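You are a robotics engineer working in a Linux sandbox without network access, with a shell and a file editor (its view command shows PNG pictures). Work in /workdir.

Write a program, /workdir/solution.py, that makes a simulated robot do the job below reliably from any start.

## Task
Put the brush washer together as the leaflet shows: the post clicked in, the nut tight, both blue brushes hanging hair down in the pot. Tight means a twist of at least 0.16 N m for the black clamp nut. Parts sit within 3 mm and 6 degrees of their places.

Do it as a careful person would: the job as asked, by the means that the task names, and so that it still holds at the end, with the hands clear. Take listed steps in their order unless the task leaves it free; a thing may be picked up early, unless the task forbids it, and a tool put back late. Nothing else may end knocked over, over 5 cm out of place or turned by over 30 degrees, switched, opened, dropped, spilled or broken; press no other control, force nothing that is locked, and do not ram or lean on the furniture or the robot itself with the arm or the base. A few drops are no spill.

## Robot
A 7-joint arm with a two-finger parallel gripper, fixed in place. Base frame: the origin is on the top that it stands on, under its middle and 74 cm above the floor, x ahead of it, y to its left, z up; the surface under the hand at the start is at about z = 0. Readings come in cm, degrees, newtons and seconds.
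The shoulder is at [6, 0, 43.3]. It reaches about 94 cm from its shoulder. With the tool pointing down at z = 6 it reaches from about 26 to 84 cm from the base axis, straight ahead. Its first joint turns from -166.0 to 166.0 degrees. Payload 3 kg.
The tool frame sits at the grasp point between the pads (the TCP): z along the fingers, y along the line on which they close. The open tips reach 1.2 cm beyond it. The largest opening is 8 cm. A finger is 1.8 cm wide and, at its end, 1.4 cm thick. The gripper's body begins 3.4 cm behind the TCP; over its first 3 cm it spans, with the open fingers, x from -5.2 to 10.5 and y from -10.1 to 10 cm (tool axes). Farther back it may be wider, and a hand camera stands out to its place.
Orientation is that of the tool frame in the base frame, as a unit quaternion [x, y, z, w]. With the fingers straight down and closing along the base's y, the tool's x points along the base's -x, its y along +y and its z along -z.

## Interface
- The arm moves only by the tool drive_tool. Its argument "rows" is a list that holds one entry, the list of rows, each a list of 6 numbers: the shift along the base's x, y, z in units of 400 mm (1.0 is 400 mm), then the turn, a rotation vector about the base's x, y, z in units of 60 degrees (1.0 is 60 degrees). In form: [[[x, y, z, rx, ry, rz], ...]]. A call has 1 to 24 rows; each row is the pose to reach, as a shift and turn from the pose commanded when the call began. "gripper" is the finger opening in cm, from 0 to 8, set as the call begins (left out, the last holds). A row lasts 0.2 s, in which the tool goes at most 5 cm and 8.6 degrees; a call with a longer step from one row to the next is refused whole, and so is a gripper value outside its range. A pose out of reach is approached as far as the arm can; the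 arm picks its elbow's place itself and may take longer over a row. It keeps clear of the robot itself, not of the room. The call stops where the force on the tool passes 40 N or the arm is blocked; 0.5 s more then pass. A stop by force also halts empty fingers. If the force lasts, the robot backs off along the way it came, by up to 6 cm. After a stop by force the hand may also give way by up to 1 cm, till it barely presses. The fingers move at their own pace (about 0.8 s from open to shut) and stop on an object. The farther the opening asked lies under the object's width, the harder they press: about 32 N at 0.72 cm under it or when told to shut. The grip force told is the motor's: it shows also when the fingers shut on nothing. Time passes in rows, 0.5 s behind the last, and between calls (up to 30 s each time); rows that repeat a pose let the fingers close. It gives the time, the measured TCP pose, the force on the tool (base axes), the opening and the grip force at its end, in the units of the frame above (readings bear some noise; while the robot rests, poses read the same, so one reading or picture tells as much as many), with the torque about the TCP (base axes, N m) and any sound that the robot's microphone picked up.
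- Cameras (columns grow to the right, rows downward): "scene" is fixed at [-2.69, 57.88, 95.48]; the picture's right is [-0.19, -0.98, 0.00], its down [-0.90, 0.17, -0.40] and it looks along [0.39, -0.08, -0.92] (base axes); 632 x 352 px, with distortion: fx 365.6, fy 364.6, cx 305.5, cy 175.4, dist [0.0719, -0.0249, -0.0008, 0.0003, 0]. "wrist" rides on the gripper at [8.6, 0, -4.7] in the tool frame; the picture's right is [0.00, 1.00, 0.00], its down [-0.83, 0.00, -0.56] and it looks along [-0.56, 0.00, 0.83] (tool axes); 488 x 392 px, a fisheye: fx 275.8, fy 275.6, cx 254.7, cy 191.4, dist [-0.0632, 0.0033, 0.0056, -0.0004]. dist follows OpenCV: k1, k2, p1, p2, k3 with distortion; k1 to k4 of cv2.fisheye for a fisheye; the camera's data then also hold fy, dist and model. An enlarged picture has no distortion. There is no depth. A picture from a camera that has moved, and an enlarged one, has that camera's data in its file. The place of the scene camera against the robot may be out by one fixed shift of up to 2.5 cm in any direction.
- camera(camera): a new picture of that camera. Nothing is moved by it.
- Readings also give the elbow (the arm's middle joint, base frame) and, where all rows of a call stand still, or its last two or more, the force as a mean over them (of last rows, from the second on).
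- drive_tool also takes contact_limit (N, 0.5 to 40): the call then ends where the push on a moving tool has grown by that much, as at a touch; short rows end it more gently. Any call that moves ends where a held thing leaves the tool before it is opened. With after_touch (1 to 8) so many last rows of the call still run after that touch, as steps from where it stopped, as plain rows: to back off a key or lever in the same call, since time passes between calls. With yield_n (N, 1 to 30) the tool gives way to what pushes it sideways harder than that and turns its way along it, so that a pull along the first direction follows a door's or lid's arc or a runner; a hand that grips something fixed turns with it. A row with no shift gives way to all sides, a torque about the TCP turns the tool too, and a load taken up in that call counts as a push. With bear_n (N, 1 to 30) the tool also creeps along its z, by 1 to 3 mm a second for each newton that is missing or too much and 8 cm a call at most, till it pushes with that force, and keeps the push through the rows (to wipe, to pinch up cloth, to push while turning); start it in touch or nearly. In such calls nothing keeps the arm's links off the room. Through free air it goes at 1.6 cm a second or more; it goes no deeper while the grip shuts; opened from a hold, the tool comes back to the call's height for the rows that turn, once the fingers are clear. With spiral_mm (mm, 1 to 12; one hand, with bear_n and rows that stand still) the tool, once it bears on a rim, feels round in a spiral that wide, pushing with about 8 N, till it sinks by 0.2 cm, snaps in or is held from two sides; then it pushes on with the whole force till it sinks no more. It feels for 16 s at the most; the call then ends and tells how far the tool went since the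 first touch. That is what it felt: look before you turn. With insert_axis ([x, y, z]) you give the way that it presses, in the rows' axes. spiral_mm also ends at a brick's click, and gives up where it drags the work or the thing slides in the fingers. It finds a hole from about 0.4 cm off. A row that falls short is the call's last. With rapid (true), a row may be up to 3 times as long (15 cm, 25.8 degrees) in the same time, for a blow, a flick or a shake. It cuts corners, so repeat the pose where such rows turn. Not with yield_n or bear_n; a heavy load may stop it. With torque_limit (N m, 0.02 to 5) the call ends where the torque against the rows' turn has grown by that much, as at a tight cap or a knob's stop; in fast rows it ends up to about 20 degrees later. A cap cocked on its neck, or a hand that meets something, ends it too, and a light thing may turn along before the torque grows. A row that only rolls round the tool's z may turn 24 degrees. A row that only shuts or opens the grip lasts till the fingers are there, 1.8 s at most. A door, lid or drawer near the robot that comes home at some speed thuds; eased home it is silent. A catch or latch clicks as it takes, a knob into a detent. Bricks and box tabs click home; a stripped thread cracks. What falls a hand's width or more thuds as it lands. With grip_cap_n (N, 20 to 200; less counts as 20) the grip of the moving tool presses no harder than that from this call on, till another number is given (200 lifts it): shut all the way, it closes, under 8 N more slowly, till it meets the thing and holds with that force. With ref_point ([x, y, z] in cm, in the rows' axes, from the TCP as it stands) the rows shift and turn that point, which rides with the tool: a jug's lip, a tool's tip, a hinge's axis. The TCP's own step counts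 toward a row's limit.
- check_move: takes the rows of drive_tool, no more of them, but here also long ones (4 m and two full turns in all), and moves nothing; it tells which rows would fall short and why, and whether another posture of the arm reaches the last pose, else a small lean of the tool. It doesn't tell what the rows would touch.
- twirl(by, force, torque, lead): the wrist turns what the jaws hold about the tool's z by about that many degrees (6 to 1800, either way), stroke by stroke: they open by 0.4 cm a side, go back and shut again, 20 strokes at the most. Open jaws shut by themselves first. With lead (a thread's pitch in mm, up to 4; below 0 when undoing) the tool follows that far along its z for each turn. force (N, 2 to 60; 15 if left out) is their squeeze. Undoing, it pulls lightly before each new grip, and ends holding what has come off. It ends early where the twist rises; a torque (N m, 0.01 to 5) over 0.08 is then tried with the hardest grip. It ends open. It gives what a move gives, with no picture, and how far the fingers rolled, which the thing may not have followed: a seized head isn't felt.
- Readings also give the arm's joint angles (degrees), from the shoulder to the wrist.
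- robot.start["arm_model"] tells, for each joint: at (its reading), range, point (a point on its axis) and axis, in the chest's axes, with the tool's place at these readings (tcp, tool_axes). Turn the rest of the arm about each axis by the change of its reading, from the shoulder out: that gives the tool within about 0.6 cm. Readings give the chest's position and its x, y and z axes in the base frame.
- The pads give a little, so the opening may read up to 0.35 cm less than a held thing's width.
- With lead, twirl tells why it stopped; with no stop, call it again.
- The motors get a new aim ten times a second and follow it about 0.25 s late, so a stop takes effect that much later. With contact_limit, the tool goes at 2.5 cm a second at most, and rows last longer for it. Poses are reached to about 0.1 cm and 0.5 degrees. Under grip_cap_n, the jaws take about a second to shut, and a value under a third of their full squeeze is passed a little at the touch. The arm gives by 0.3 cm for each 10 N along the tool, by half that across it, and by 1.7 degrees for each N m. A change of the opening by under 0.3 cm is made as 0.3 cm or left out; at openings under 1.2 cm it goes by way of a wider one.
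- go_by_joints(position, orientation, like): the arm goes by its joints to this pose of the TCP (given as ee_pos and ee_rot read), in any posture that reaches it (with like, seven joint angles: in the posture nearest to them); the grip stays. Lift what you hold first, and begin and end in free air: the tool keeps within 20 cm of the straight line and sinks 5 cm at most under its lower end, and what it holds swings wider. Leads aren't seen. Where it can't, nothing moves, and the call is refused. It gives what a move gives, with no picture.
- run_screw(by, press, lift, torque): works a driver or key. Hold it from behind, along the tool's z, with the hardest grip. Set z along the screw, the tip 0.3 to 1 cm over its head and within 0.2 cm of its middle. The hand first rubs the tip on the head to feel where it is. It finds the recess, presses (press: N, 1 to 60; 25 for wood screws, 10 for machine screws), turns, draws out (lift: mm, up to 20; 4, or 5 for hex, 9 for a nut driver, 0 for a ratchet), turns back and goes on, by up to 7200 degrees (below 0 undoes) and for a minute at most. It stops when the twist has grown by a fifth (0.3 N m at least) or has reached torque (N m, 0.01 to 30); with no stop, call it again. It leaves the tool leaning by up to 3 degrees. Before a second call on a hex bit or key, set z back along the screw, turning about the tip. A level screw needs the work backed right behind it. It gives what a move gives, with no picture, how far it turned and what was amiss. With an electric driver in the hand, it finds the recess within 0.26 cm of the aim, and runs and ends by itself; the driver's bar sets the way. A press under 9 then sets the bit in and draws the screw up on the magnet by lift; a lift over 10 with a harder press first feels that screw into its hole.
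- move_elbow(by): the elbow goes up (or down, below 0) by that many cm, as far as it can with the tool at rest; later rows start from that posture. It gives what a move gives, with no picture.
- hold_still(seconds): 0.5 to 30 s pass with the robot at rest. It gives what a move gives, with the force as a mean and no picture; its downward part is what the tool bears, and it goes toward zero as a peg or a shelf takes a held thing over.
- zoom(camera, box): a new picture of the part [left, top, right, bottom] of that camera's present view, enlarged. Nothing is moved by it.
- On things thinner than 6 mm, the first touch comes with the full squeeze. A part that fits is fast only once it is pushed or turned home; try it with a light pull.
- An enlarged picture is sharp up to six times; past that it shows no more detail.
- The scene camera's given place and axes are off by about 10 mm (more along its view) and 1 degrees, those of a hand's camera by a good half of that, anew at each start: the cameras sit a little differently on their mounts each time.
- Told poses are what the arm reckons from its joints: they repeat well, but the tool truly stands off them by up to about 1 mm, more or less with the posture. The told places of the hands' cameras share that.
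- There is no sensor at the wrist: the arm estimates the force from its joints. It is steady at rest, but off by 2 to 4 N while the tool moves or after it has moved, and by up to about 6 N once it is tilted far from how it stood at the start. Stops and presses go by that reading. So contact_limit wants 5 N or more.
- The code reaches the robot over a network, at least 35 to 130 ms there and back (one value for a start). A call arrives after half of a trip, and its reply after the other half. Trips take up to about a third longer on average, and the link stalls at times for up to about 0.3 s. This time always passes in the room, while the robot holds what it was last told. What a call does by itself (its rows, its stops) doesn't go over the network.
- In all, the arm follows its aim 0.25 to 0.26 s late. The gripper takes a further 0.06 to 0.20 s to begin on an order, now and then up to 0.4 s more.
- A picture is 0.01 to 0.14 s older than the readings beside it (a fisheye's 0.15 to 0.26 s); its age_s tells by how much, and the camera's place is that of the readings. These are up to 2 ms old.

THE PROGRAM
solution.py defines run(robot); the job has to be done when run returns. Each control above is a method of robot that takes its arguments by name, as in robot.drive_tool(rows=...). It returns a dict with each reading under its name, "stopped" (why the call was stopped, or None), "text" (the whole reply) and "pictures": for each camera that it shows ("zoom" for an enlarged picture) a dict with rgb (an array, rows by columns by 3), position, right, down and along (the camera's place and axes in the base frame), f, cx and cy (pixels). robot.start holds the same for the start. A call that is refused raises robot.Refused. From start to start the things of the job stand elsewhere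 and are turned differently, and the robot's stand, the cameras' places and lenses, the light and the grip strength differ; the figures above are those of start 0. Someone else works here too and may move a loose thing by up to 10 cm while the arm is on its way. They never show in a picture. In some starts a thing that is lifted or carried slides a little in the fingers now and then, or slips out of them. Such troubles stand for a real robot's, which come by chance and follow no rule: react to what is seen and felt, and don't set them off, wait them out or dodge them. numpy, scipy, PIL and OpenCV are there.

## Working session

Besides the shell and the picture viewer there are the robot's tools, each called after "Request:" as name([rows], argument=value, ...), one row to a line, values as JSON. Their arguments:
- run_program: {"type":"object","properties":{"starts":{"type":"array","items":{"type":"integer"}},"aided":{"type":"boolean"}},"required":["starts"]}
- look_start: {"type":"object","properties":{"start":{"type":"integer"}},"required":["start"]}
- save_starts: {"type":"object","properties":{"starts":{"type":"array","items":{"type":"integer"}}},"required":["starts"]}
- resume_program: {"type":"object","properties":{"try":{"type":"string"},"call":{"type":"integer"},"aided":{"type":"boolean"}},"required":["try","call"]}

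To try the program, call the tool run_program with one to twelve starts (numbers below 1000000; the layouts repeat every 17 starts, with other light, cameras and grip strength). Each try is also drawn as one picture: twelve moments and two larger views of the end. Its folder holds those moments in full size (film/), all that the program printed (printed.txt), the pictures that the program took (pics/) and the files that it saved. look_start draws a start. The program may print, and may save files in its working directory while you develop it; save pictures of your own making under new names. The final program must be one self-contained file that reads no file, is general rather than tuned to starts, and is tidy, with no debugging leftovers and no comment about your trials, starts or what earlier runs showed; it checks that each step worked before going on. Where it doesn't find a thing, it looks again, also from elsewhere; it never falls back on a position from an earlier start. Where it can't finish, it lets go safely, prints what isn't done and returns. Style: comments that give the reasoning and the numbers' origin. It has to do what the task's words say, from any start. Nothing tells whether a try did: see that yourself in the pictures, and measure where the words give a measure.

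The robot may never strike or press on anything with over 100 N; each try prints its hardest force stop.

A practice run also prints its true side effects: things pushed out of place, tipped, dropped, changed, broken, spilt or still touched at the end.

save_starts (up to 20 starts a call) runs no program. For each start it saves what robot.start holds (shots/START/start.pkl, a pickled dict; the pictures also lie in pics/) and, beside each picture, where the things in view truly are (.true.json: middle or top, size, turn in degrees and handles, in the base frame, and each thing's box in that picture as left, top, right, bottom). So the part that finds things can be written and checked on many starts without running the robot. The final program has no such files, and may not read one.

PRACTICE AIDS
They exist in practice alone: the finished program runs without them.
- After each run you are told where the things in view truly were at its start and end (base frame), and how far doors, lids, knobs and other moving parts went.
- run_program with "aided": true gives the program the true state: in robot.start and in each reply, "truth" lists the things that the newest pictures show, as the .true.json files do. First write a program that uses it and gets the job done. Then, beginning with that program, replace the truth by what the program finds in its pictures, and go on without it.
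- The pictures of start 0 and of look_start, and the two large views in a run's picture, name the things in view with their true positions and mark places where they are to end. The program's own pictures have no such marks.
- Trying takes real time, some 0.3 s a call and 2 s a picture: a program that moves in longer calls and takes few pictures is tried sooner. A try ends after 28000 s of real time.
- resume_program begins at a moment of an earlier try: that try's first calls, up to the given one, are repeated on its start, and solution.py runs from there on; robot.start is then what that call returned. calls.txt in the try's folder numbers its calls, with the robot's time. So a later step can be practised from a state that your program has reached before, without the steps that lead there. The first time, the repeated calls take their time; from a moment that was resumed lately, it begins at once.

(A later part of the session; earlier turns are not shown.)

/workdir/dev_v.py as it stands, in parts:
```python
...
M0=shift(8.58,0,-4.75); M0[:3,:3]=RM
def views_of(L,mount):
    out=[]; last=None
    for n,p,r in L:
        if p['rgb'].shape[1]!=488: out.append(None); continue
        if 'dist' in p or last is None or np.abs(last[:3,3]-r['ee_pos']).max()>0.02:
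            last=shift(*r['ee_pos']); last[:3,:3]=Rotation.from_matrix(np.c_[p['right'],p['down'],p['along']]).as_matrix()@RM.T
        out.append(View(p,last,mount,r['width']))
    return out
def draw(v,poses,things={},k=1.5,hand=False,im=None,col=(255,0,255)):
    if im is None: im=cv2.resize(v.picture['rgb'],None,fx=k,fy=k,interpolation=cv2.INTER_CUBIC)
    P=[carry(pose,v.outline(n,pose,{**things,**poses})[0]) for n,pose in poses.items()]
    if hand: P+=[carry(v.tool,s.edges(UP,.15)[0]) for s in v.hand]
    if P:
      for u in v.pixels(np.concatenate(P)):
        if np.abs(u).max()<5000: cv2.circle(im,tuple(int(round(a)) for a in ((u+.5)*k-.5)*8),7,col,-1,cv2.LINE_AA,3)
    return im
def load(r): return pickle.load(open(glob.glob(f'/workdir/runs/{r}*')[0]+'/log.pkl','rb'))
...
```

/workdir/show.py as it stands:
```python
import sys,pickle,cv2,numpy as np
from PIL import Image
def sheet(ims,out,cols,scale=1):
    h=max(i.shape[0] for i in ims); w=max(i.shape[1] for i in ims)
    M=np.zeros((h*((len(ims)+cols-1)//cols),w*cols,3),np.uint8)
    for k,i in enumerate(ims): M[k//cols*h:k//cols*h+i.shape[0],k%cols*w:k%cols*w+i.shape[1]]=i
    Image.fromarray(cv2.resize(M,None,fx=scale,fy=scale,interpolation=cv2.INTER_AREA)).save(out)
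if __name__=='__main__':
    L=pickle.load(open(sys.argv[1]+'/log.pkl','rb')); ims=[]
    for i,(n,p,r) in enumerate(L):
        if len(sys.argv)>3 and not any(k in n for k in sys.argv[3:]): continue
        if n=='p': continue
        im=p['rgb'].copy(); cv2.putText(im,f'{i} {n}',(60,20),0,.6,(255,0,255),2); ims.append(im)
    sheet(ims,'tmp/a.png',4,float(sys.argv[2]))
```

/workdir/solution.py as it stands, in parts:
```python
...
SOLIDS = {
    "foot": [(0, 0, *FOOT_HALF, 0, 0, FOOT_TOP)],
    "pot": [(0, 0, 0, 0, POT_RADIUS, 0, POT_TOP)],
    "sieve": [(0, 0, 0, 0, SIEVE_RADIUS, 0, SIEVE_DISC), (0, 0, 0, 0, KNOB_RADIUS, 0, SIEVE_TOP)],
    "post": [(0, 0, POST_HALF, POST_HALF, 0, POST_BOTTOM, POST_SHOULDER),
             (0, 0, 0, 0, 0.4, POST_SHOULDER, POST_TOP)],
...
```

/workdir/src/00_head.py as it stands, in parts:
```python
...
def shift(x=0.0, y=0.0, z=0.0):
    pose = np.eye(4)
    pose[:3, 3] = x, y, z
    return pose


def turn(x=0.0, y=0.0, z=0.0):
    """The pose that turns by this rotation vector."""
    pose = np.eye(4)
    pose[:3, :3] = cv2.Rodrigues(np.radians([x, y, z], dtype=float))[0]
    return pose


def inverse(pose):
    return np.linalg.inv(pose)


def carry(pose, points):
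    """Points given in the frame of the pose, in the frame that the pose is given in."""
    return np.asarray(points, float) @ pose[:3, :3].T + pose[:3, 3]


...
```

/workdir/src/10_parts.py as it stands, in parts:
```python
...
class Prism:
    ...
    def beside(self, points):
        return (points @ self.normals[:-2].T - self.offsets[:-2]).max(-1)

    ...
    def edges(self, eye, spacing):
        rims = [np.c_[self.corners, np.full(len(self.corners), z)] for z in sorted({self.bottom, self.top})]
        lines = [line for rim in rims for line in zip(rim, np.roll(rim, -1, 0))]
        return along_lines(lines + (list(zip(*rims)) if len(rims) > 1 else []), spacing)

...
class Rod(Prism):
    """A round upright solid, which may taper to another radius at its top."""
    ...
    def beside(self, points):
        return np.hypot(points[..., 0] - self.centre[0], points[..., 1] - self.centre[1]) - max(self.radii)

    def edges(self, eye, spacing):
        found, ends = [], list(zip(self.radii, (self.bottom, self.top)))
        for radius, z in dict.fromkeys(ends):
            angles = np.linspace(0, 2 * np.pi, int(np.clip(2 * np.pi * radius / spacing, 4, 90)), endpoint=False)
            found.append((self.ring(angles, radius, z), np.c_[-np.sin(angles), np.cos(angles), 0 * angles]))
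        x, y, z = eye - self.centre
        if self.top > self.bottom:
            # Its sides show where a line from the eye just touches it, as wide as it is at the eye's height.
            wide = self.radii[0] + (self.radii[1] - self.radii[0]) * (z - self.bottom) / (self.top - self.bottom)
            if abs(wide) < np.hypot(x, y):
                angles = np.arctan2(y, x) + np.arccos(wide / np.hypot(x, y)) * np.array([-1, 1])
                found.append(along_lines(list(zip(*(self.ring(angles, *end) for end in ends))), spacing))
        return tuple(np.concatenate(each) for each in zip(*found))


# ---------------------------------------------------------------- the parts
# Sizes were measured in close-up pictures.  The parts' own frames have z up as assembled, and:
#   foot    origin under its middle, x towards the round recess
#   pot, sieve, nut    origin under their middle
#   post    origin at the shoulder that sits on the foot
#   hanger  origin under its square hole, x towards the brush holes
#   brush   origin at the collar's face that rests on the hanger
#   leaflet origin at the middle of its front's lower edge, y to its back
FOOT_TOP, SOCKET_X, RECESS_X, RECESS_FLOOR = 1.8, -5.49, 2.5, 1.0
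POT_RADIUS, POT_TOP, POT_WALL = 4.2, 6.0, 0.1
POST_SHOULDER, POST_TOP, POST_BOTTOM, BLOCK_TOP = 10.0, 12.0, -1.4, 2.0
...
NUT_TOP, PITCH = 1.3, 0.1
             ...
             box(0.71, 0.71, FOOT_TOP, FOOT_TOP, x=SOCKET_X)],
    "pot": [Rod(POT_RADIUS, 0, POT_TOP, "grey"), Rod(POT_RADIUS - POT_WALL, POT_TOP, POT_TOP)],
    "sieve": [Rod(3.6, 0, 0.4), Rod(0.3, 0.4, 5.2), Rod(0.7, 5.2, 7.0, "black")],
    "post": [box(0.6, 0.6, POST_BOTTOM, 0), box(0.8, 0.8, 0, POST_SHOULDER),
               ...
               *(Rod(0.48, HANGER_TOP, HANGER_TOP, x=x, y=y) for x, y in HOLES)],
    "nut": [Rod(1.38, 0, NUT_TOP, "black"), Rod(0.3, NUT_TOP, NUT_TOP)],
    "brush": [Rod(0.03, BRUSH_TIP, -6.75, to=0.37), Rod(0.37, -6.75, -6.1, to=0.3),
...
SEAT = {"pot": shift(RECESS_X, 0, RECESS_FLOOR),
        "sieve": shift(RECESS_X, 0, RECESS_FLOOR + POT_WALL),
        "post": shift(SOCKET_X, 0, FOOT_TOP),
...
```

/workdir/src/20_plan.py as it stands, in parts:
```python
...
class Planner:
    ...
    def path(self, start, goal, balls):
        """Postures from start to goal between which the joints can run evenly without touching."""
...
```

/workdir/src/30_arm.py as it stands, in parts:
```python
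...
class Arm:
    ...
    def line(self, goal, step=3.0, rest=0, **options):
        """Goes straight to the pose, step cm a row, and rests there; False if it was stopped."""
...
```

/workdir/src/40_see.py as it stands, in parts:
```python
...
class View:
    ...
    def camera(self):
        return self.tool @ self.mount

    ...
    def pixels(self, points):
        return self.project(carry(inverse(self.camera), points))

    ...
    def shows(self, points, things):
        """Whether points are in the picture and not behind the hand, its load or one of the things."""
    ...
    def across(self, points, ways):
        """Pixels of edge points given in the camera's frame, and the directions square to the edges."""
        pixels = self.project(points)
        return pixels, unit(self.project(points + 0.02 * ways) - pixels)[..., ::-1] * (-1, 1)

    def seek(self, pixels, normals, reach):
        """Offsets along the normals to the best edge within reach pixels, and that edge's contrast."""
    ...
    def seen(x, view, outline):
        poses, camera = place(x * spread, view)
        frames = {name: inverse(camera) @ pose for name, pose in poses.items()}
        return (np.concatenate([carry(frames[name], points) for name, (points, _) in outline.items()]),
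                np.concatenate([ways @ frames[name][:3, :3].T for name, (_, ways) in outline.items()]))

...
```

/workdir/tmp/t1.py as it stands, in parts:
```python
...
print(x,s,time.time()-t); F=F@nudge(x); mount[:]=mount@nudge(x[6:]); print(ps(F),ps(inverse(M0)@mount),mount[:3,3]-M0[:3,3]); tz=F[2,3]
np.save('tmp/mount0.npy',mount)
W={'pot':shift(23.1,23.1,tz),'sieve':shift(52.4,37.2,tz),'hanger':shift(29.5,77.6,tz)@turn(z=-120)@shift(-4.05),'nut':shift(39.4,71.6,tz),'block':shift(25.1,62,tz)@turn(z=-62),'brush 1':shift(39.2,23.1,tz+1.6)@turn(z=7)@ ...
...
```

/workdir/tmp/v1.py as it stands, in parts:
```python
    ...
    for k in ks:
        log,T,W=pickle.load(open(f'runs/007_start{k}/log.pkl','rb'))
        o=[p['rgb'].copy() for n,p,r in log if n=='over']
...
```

View /workdir/tmp/a.png

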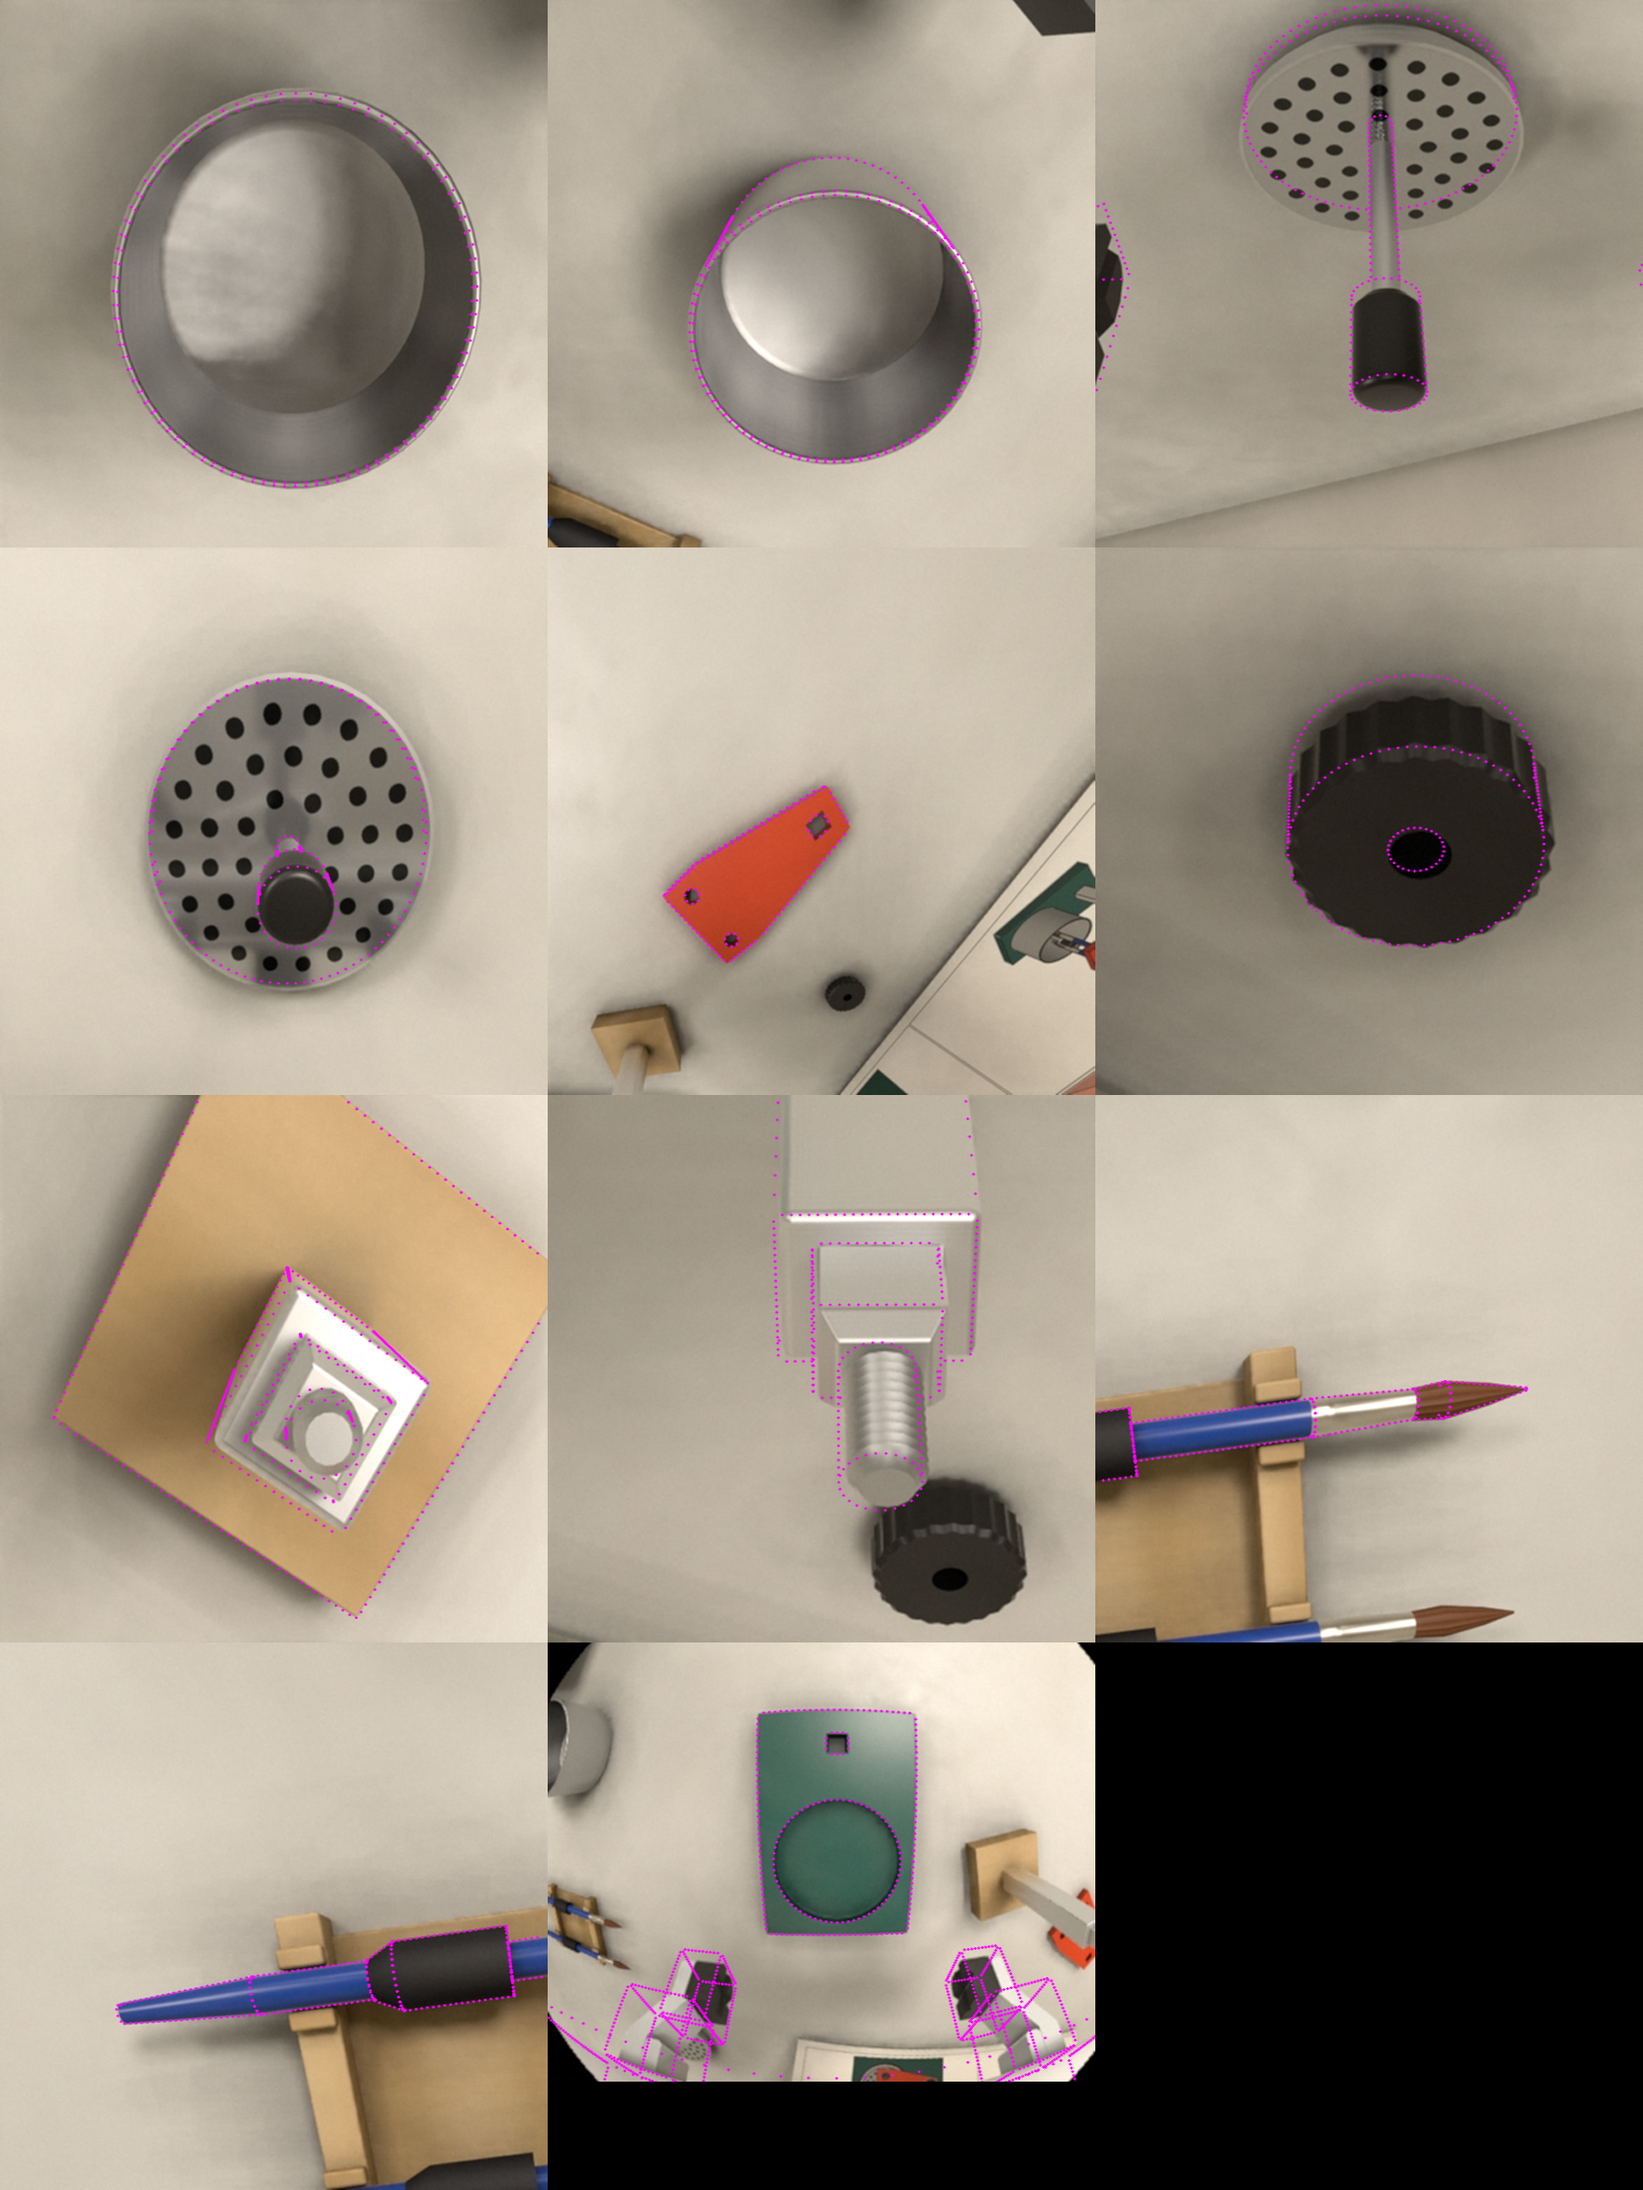

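```bash
cd /workdir && cat > tmp/t2.py <<'E'
import sys; sys.path.insert(0,'.')
from dev_v import *
import json
for t in json.load(open(glob.glob('shots/0/pics/*scene.true.json')[0]))['things'] if 0 else []: print(t)
log,T,W=load('007_start0'); seen=set()
for t in T:
    if t['name'] not in seen: seen.add(t['name']); print({k:v for k,v in t.items() if k!='box'})
L=load('004')+load('003')+load('006'); mount=np.load('tmp/mount0.npy'); V=views_of(L,mount)
tz=-.117
def dimfit(vs,make,x0,pose,reach=.25):
    x=np.array(x0,float)
    for sc in reach*.65**np.arange(7):
        obs=[]
        for v in vs:
            SOLIDS['t']=make(x); P=pose(x); eye=carry(inverse(P),v.camera[:3,3]); sp=.1
            def E(x,eye=eye,P=P):
                S=make(x); e=[s.edges(eye,1e-3) for s in S]; Q=pose(x)
                return carry(Q,np.concatenate([a for a,b in e])),np.concatenate([b for a,b in e])@Q[:3,:3].T
            p,w=E(x); ok=v.shows(p,{'t':P})
            C=inverse(v.camera); px,n=v.across(carry(C,p[ok]),w[ok]@C[:3,:3].T)
            per=v.picture['f']/np.linalg.norm(eye); o,c=v.seek(px,n,max(2,sc*per))
            obs.append((v,E,ok,px+n*o[:,None],n,(c>.008)))
        r=least_squares(lambda y:np.concatenate([(((v.pixels(E(y)[0][ok])-q)*n).sum(1))[g] for v,E,ok,q,n,g in obs]+[(y-x0)/.3]),x,loss='cauchy',f_scale=1.,diff_step=None)
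        x=r.x
    SOLIDS['t']=make(x); print(x,np.median(np.abs(r.fun)))
    return x
def Z(k): return [v for v,(m,p,r) in zip(V,L) if m in k]
ims=[]
vs=Z(('sieve_z','sieve_pre_z'))
pose=lambda x:shift(52.4+x[0],37.2+x[1],tz)
x=dimfit(vs,lambda x:[Rod(x[2],x[3],x[3]),Rod(x[4],1.2,x[5]),Rod(x[6],x[5],x[7])],[0,0,3.6,1.1,.3,5.3,.7,6.95],pose); ims+=[draw(v,{'t':pose(x)},k=1) for v in vs[:4]]
vs=Z(('pot_z','pot_pre_z'))
pose=lambda x:shift(23.1+x[0],23.1+x[1],tz)
x=dimfit(vs,lambda x:[Rod(x[2],x[3],x[3]),Rod(x[4],x[3],x[3]),Rod(x[5],x[6],x[6])],[0,0,4.27,6,4.1,4.1,.15],pose,.1); ims+=[draw(v,{'t':pose(x)},k=1) for v in vs[:2]]
vs=Z(('nut_z',))+[V[15],V[len(load('004'))+11]]
pose=lambda x:shift(39.4+x[0],71.6+x[1],tz)
x=dimfit(vs,lambda x:[Rod(x[2],x[3],x[4]),Rod(x[5],x[4],x[4])],[0,0,1.38,.4,1.3,.32],pose); ims+=[draw(v,{'t':pose(x)},k=1) for v in vs[:2]]
sheet(ims,'tmp/a.png',4)
E
python3 tmp/t2.py
```

```text
{'name': 'brush washer foot', 'centre': [25.0, 48.1, 0.9], 'size': [15.6, 10.4, 1.8], 'yaw': 15.0, 'tilt': 0, 'foot_top_z': [0.0, 1.8]}
{'name': 'steel rinsing pot', 'centre': [23.1, 23.1, 3.0], 'size': [8.4, 8.4, 6.0], 'yaw': -81.0, 'tilt': 0, 'foot_top_z': [0.0, 6.0]}
{'name': 'rinsing sieve', 'centre': [52.4, 37.2, 3.5], 'size': [7.2, 7.2, 7.0], 'yaw': -28.0, 'tilt': 0, 'foot_top_z': [0.0, 7.0]}
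{'name': 'red brush hanger', 'centre': [29.5, 77.6, 0.5], 'size': [10.7, 6.4, 1.0], 'yaw': -120.0, 'tilt': 0, 'foot_top_z': [0.0, 1.0]}
{'name': 'blue wash brush', 'centre': [39.2, 23.1, 1.6], 'size': [1.4, 1.4, 16.8], 'yaw': 7.0, 'tilt': 90, 'foot_top_z': [0.9, 2.3]}
{'name': 'square washer post', 'centre': [25.1, 62.0, 7.3], 'size': [1.6, 1.6, 13.4], 'yaw': -62.0, 'tilt': 0, 'foot_top_z': [0.6, 14.0]}
{'name': 'black clamp nut', 'centre': [39.4, 71.6, 0.7], 'size': [2.8, 2.8, 1.3], 'yaw': -122.0, 'tilt': 0, 'foot_top_z': [0.0, 1.3]}
{'name': 'double brush rest', 'centre': [41.7, 22.8, 0.8], 'size': [8.6, 7.8, 1.6], 'yaw': -83.0, 'tilt': 0, 'foot_top_z': [0.0, 1.6]}
{'name': 'small peg block', 'centre': [25.1, 62.0, 1.0], 'size': [6.0, 6.0, 2.0], 'yaw': -62.0, 'tilt': 0, 'foot_top_z': [0.0, 2.0]}
{'name': 'leaflet', 'centre': [55.1, 71.1, 13.3], 'size': [42.0, 19.3, 26.5], 'yaw': -88.0, 'tilt': 0, 'foot_top_z': [0.0, 26.5]}
[-0.008  0.094  3.609  1.032  0.298  5.523  0.684  6.976] 0.6294198640906571
[-0.053 -0.019  4.215  6.059  4.078  4.1    0.374] 0.44265228708262216
[-0.106  0.055  1.398  0.503  1.376  0.304] 0.548313317018787
```

View /workdir/tmp/a.png

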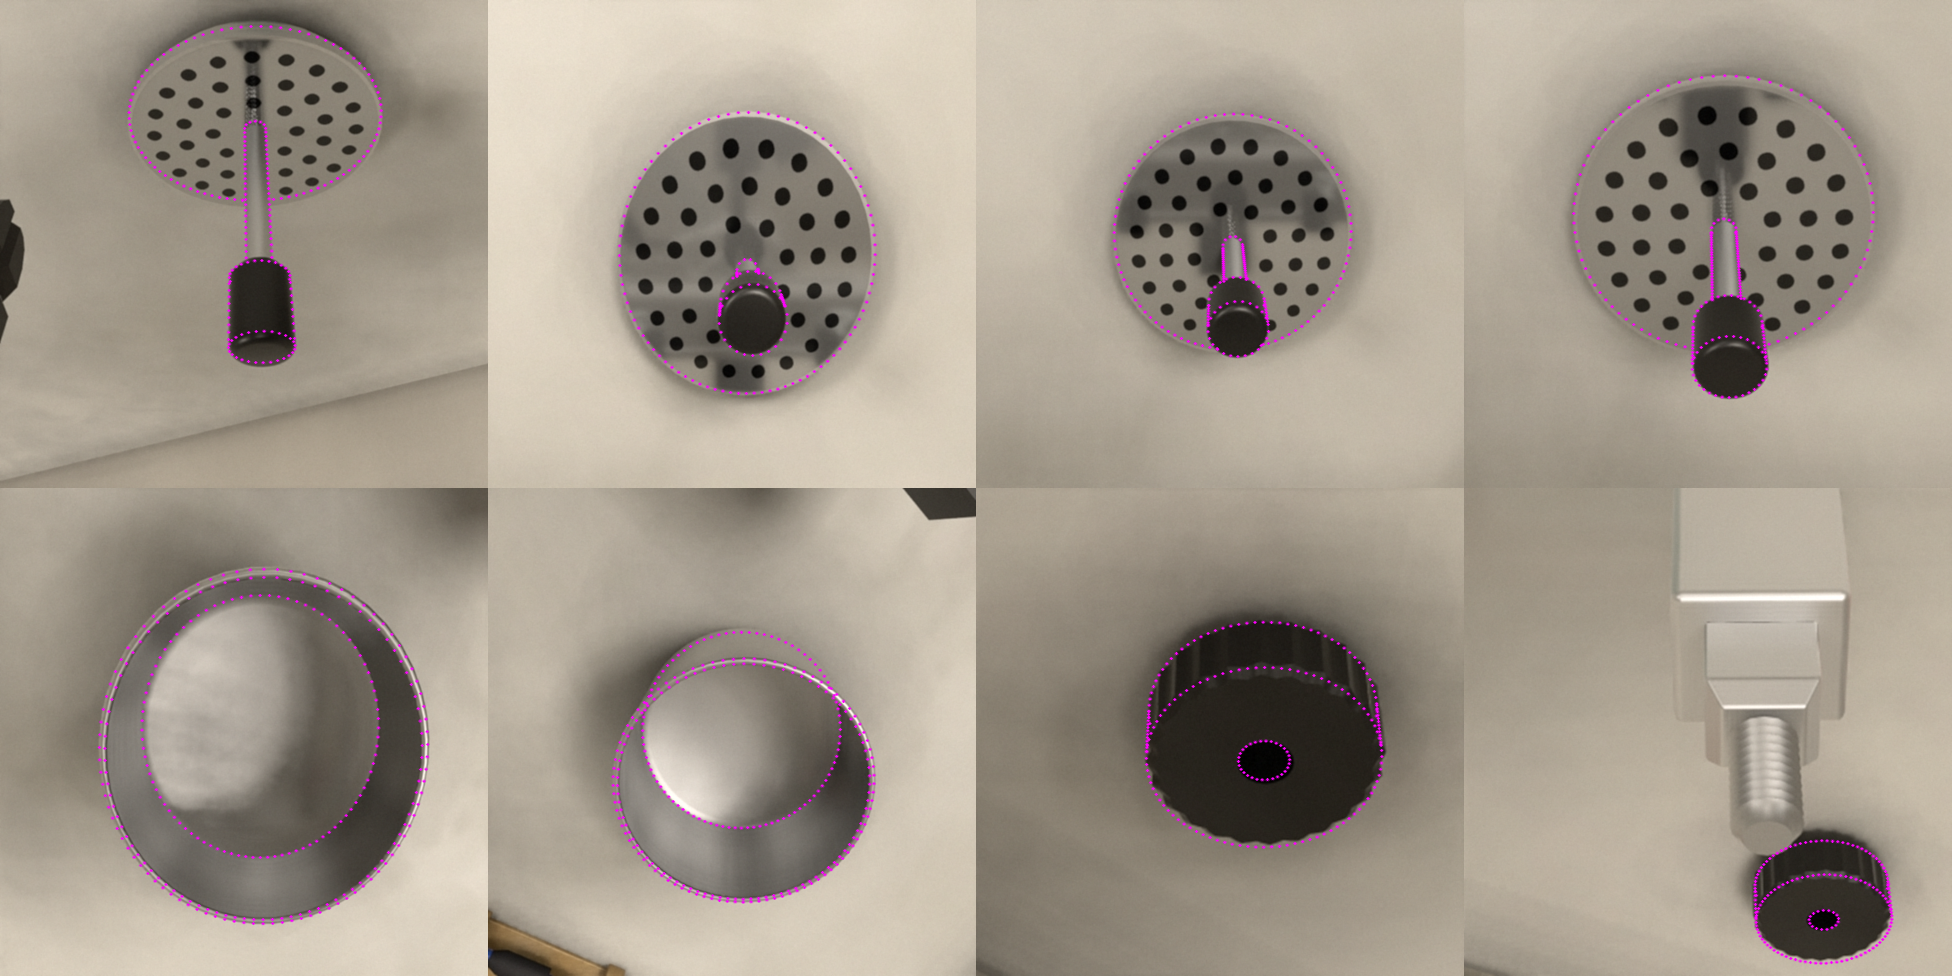

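```bash
cd /workdir && python3 - <<'E'
import re
s=open('src/10_parts.py').read()
s=s.replace('''        return tuple(np.concatenate(each) for each in zip(*found))
''','''        return tuple(np.concatenate(each) for each in zip(*found))


class Cup(Rod):
    """A rod that is open at its top, so that what is in it shows through its mouth."""

    def hides(self, points, eye):
        mouth = points + (eye - points) * ((self.top - points[:, 2:]) / (eye[2] - points[:, 2:] + 1e-9))
        return super().hides(points, eye) & (np.maximum(self.beside(points), self.beside(mouth)) > 0)
''')
s=s.replace('''    "pot": [Rod(POT_RADIUS, 0, POT_TOP, "grey"), Rod(POT_RADIUS - POT_WALL, POT_TOP, POT_TOP)],
    "sieve": [Rod(3.6, 0, 0.4), Rod(0.3, 0.4, 5.2), Rod(0.7, 5.2, 7.0, "black")],''','''    "pot": [Cup(POT_RADIUS, 0, POT_TOP, "grey"), Rod(POT_RADIUS - POT_WALL, POT_TOP, POT_TOP),
            Rod(POT_RADIUS - POT_WALL, POT_FLOOR, POT_FLOOR)],
    "sieve": [Rod(2.5, 0, 0.85), Rod(3.6, 0.85, 1.15), Rod(0.3, 1.15, 5.5), Rod(0.7, 5.5, 7.0, "black")],''')
s=s.replace('POT_RADIUS, POT_TOP, POT_WALL = 4.2, 6.0, 0.1','POT_RADIUS, POT_TOP, POT_WALL, POT_FLOOR = 4.2, 6.0, 0.15, 0.25')
s=s.replace('RECESS_FLOOR + POT_WALL','RECESS_FLOOR + POT_FLOOR')
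s=s.replace('[Rod(1.38, 0, NUT_TOP, "black"), Rod(0.3, NUT_TOP, NUT_TOP)]','[Rod(0.7, 0, 0.45), Rod(1.38, 0.45, NUT_TOP, "black"), Rod(0.31, NUT_TOP, NUT_TOP)]')
open('src/10_parts.py','w').write(s)
E
cat > tmp/t3.py <<'E'
import sys; sys.path.insert(0,'.')
from dev_v import *
LF={0:(55.1,71.1,-88),1:(54.6,66.7,-88),2:(-15.6,57.9,43),5:(87.1,32.8,-136),6:(-16.8,51.4,34),7:(14.5,44.6,-12),8:(52.6,63.1,-88)}
ims=[]
for k,i in ((7,1),(2,1),(6,1),(5,1)):
    log,T,W=load(f'007_start{k}'); V=views_of(log,M0); v=V[i]
    x,y,a=LF[k]; S=shift(x,y)@turn(z=a)@shift(0,-9.65)@turn(x=np.degrees(np.arctan2(26.5,13.4)))
    u=np.arange(-23,23,1/16); w=np.arange(32,-2,-1/16)
    P=carry(S,np.stack(np.broadcast_arrays(u[None],w[:,None],0.),-1)); X=v.pixels(P).astype('f4')
    im=cv2.remap(v.picture['rgb'],X,None,cv2.INTER_CUBIC)
    for t in range(-22,23,2): cv2.putText(im,str(t),(int((t+23)*16)-8,14),0,.35,(0,0,255)); cv2.line(im,(int((t+23)*16),16),(int((t+23)*16),26),(0,0,255))
    for t in range(0,31,2): cv2.putText(im,str(t),(2,int((32-t)*16)+4),0,.35,(0,0,255)); cv2.line(im,(18,int((32-t)*16)),(28,int((32-t)*16)),(0,0,255))
    ims.append(im)
sheet(ims,'tmp/a.png',2)
# colour statistics
def white(rgb):
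    f=rgb.reshape(-1,3).astype(float); b=f.min(1); lo,hi=np.percentile(b,(70,95)); return f[(b>=lo)&(b<=hi)].mean(0)
pts={'foot':[(-3.5,3,1.8),(-3.5,-3,1.8),(2.5,0,1),(-7,3,1.8)],'hanger':[(3,0,1),(6,0,1)],'block':[(2,2,2),(-2,-2,2),(2,-2,2),(-2,2,2)],'nut':[(.6,0,1.3)],'sieve':[(0,0,6.8)],'brush 1':[(0,0,-2),(0,0,5)],'brush 2':[(0,0,1.3)]}
R={n:[] for n in pts}
for k in range(9):
    log,T,W=load(f'007_start{k}'); V=views_of(log,M0)
    for v in V:
        w=white(v.picture['rgb']); 
        for n,p in pts.items():
            if n not in W or (n in('nut','sieve','brush 1','brush 2') and v.tool[2,3]>40): continue
            P=carry(W[n],p); ok=v.shows(P,{m:q for m,q in W.items() if m not in(n,'leaflet','robot','rest')})
            for u in v.pixels(P)[ok].round().astype(int): R[n].append(v.picture['rgb'][u[1],u[0]]/w)
for n,r in R.items():
    r=np.array(r); m=r.mean(1); f=np.c_[m,(r[:,0]-r[:,1])/m,(r[:,1]-r[:,2])/m]
    print(n,len(r)); print(np.percentile(f,(2,10,50,90,98),axis=0).T)
log,T,W=load('007_start0'); im=log[0][1]['rgb']; w=white(im); print('green table',im[60,20]/w); im=log[1][1]['rgb']; w=white(im); print('floor',im[150,440]/w,'plate',im[30,280]/w)
E
python3 tmp/t3.py
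```

```text
foot 228
[[ 0.337  0.364  0.421  0.636  0.806]
 [-0.554 -0.514 -0.408 -0.17  -0.053]
 [-0.007  0.008  0.054  0.082  0.095]]
hanger 90
[[0.378 0.455 0.507 0.538 0.573]
 [1.017 1.131 1.22  1.282 1.343]
 [0.174 0.229 0.273 0.309 0.338]]
block 170
[[0.498 0.571 0.732 0.82  0.875]
 [0.02  0.101 0.162 0.192 0.214]
 [0.052 0.145 0.233 0.28  0.31 ]]
nut 29
[[ 0.023  0.119  0.183  0.745  0.862]
 [-0.057 -0.011  0.016  0.08   0.243]
 [-0.048 -0.025  0.03   0.132  0.815]]
sieve 18
[[ 0.122  0.185  0.473  0.901  0.971]
 [-0.051 -0.015  0.005  0.034  0.125]
 [-0.032 -0.003  0.008  0.082  0.184]]
brush 1 44
[[ 0.147  0.33   0.471  0.791  0.909]
 [-0.206 -0.201  0.001  0.176  0.219]
 [-0.747 -0.688 -0.065  0.189  0.298]]
brush 2 19
[[ 0.084  0.096  0.208  0.704  0.886]
 [-0.091 -0.012  0.019  0.251  0.316]
 [-0.295 -0.127 -0.     0.301  0.351]]
green table [0.491 0.585 0.513]
floor [0.724 0.685 0.633] plate [0.337 0.34  0.346]
```

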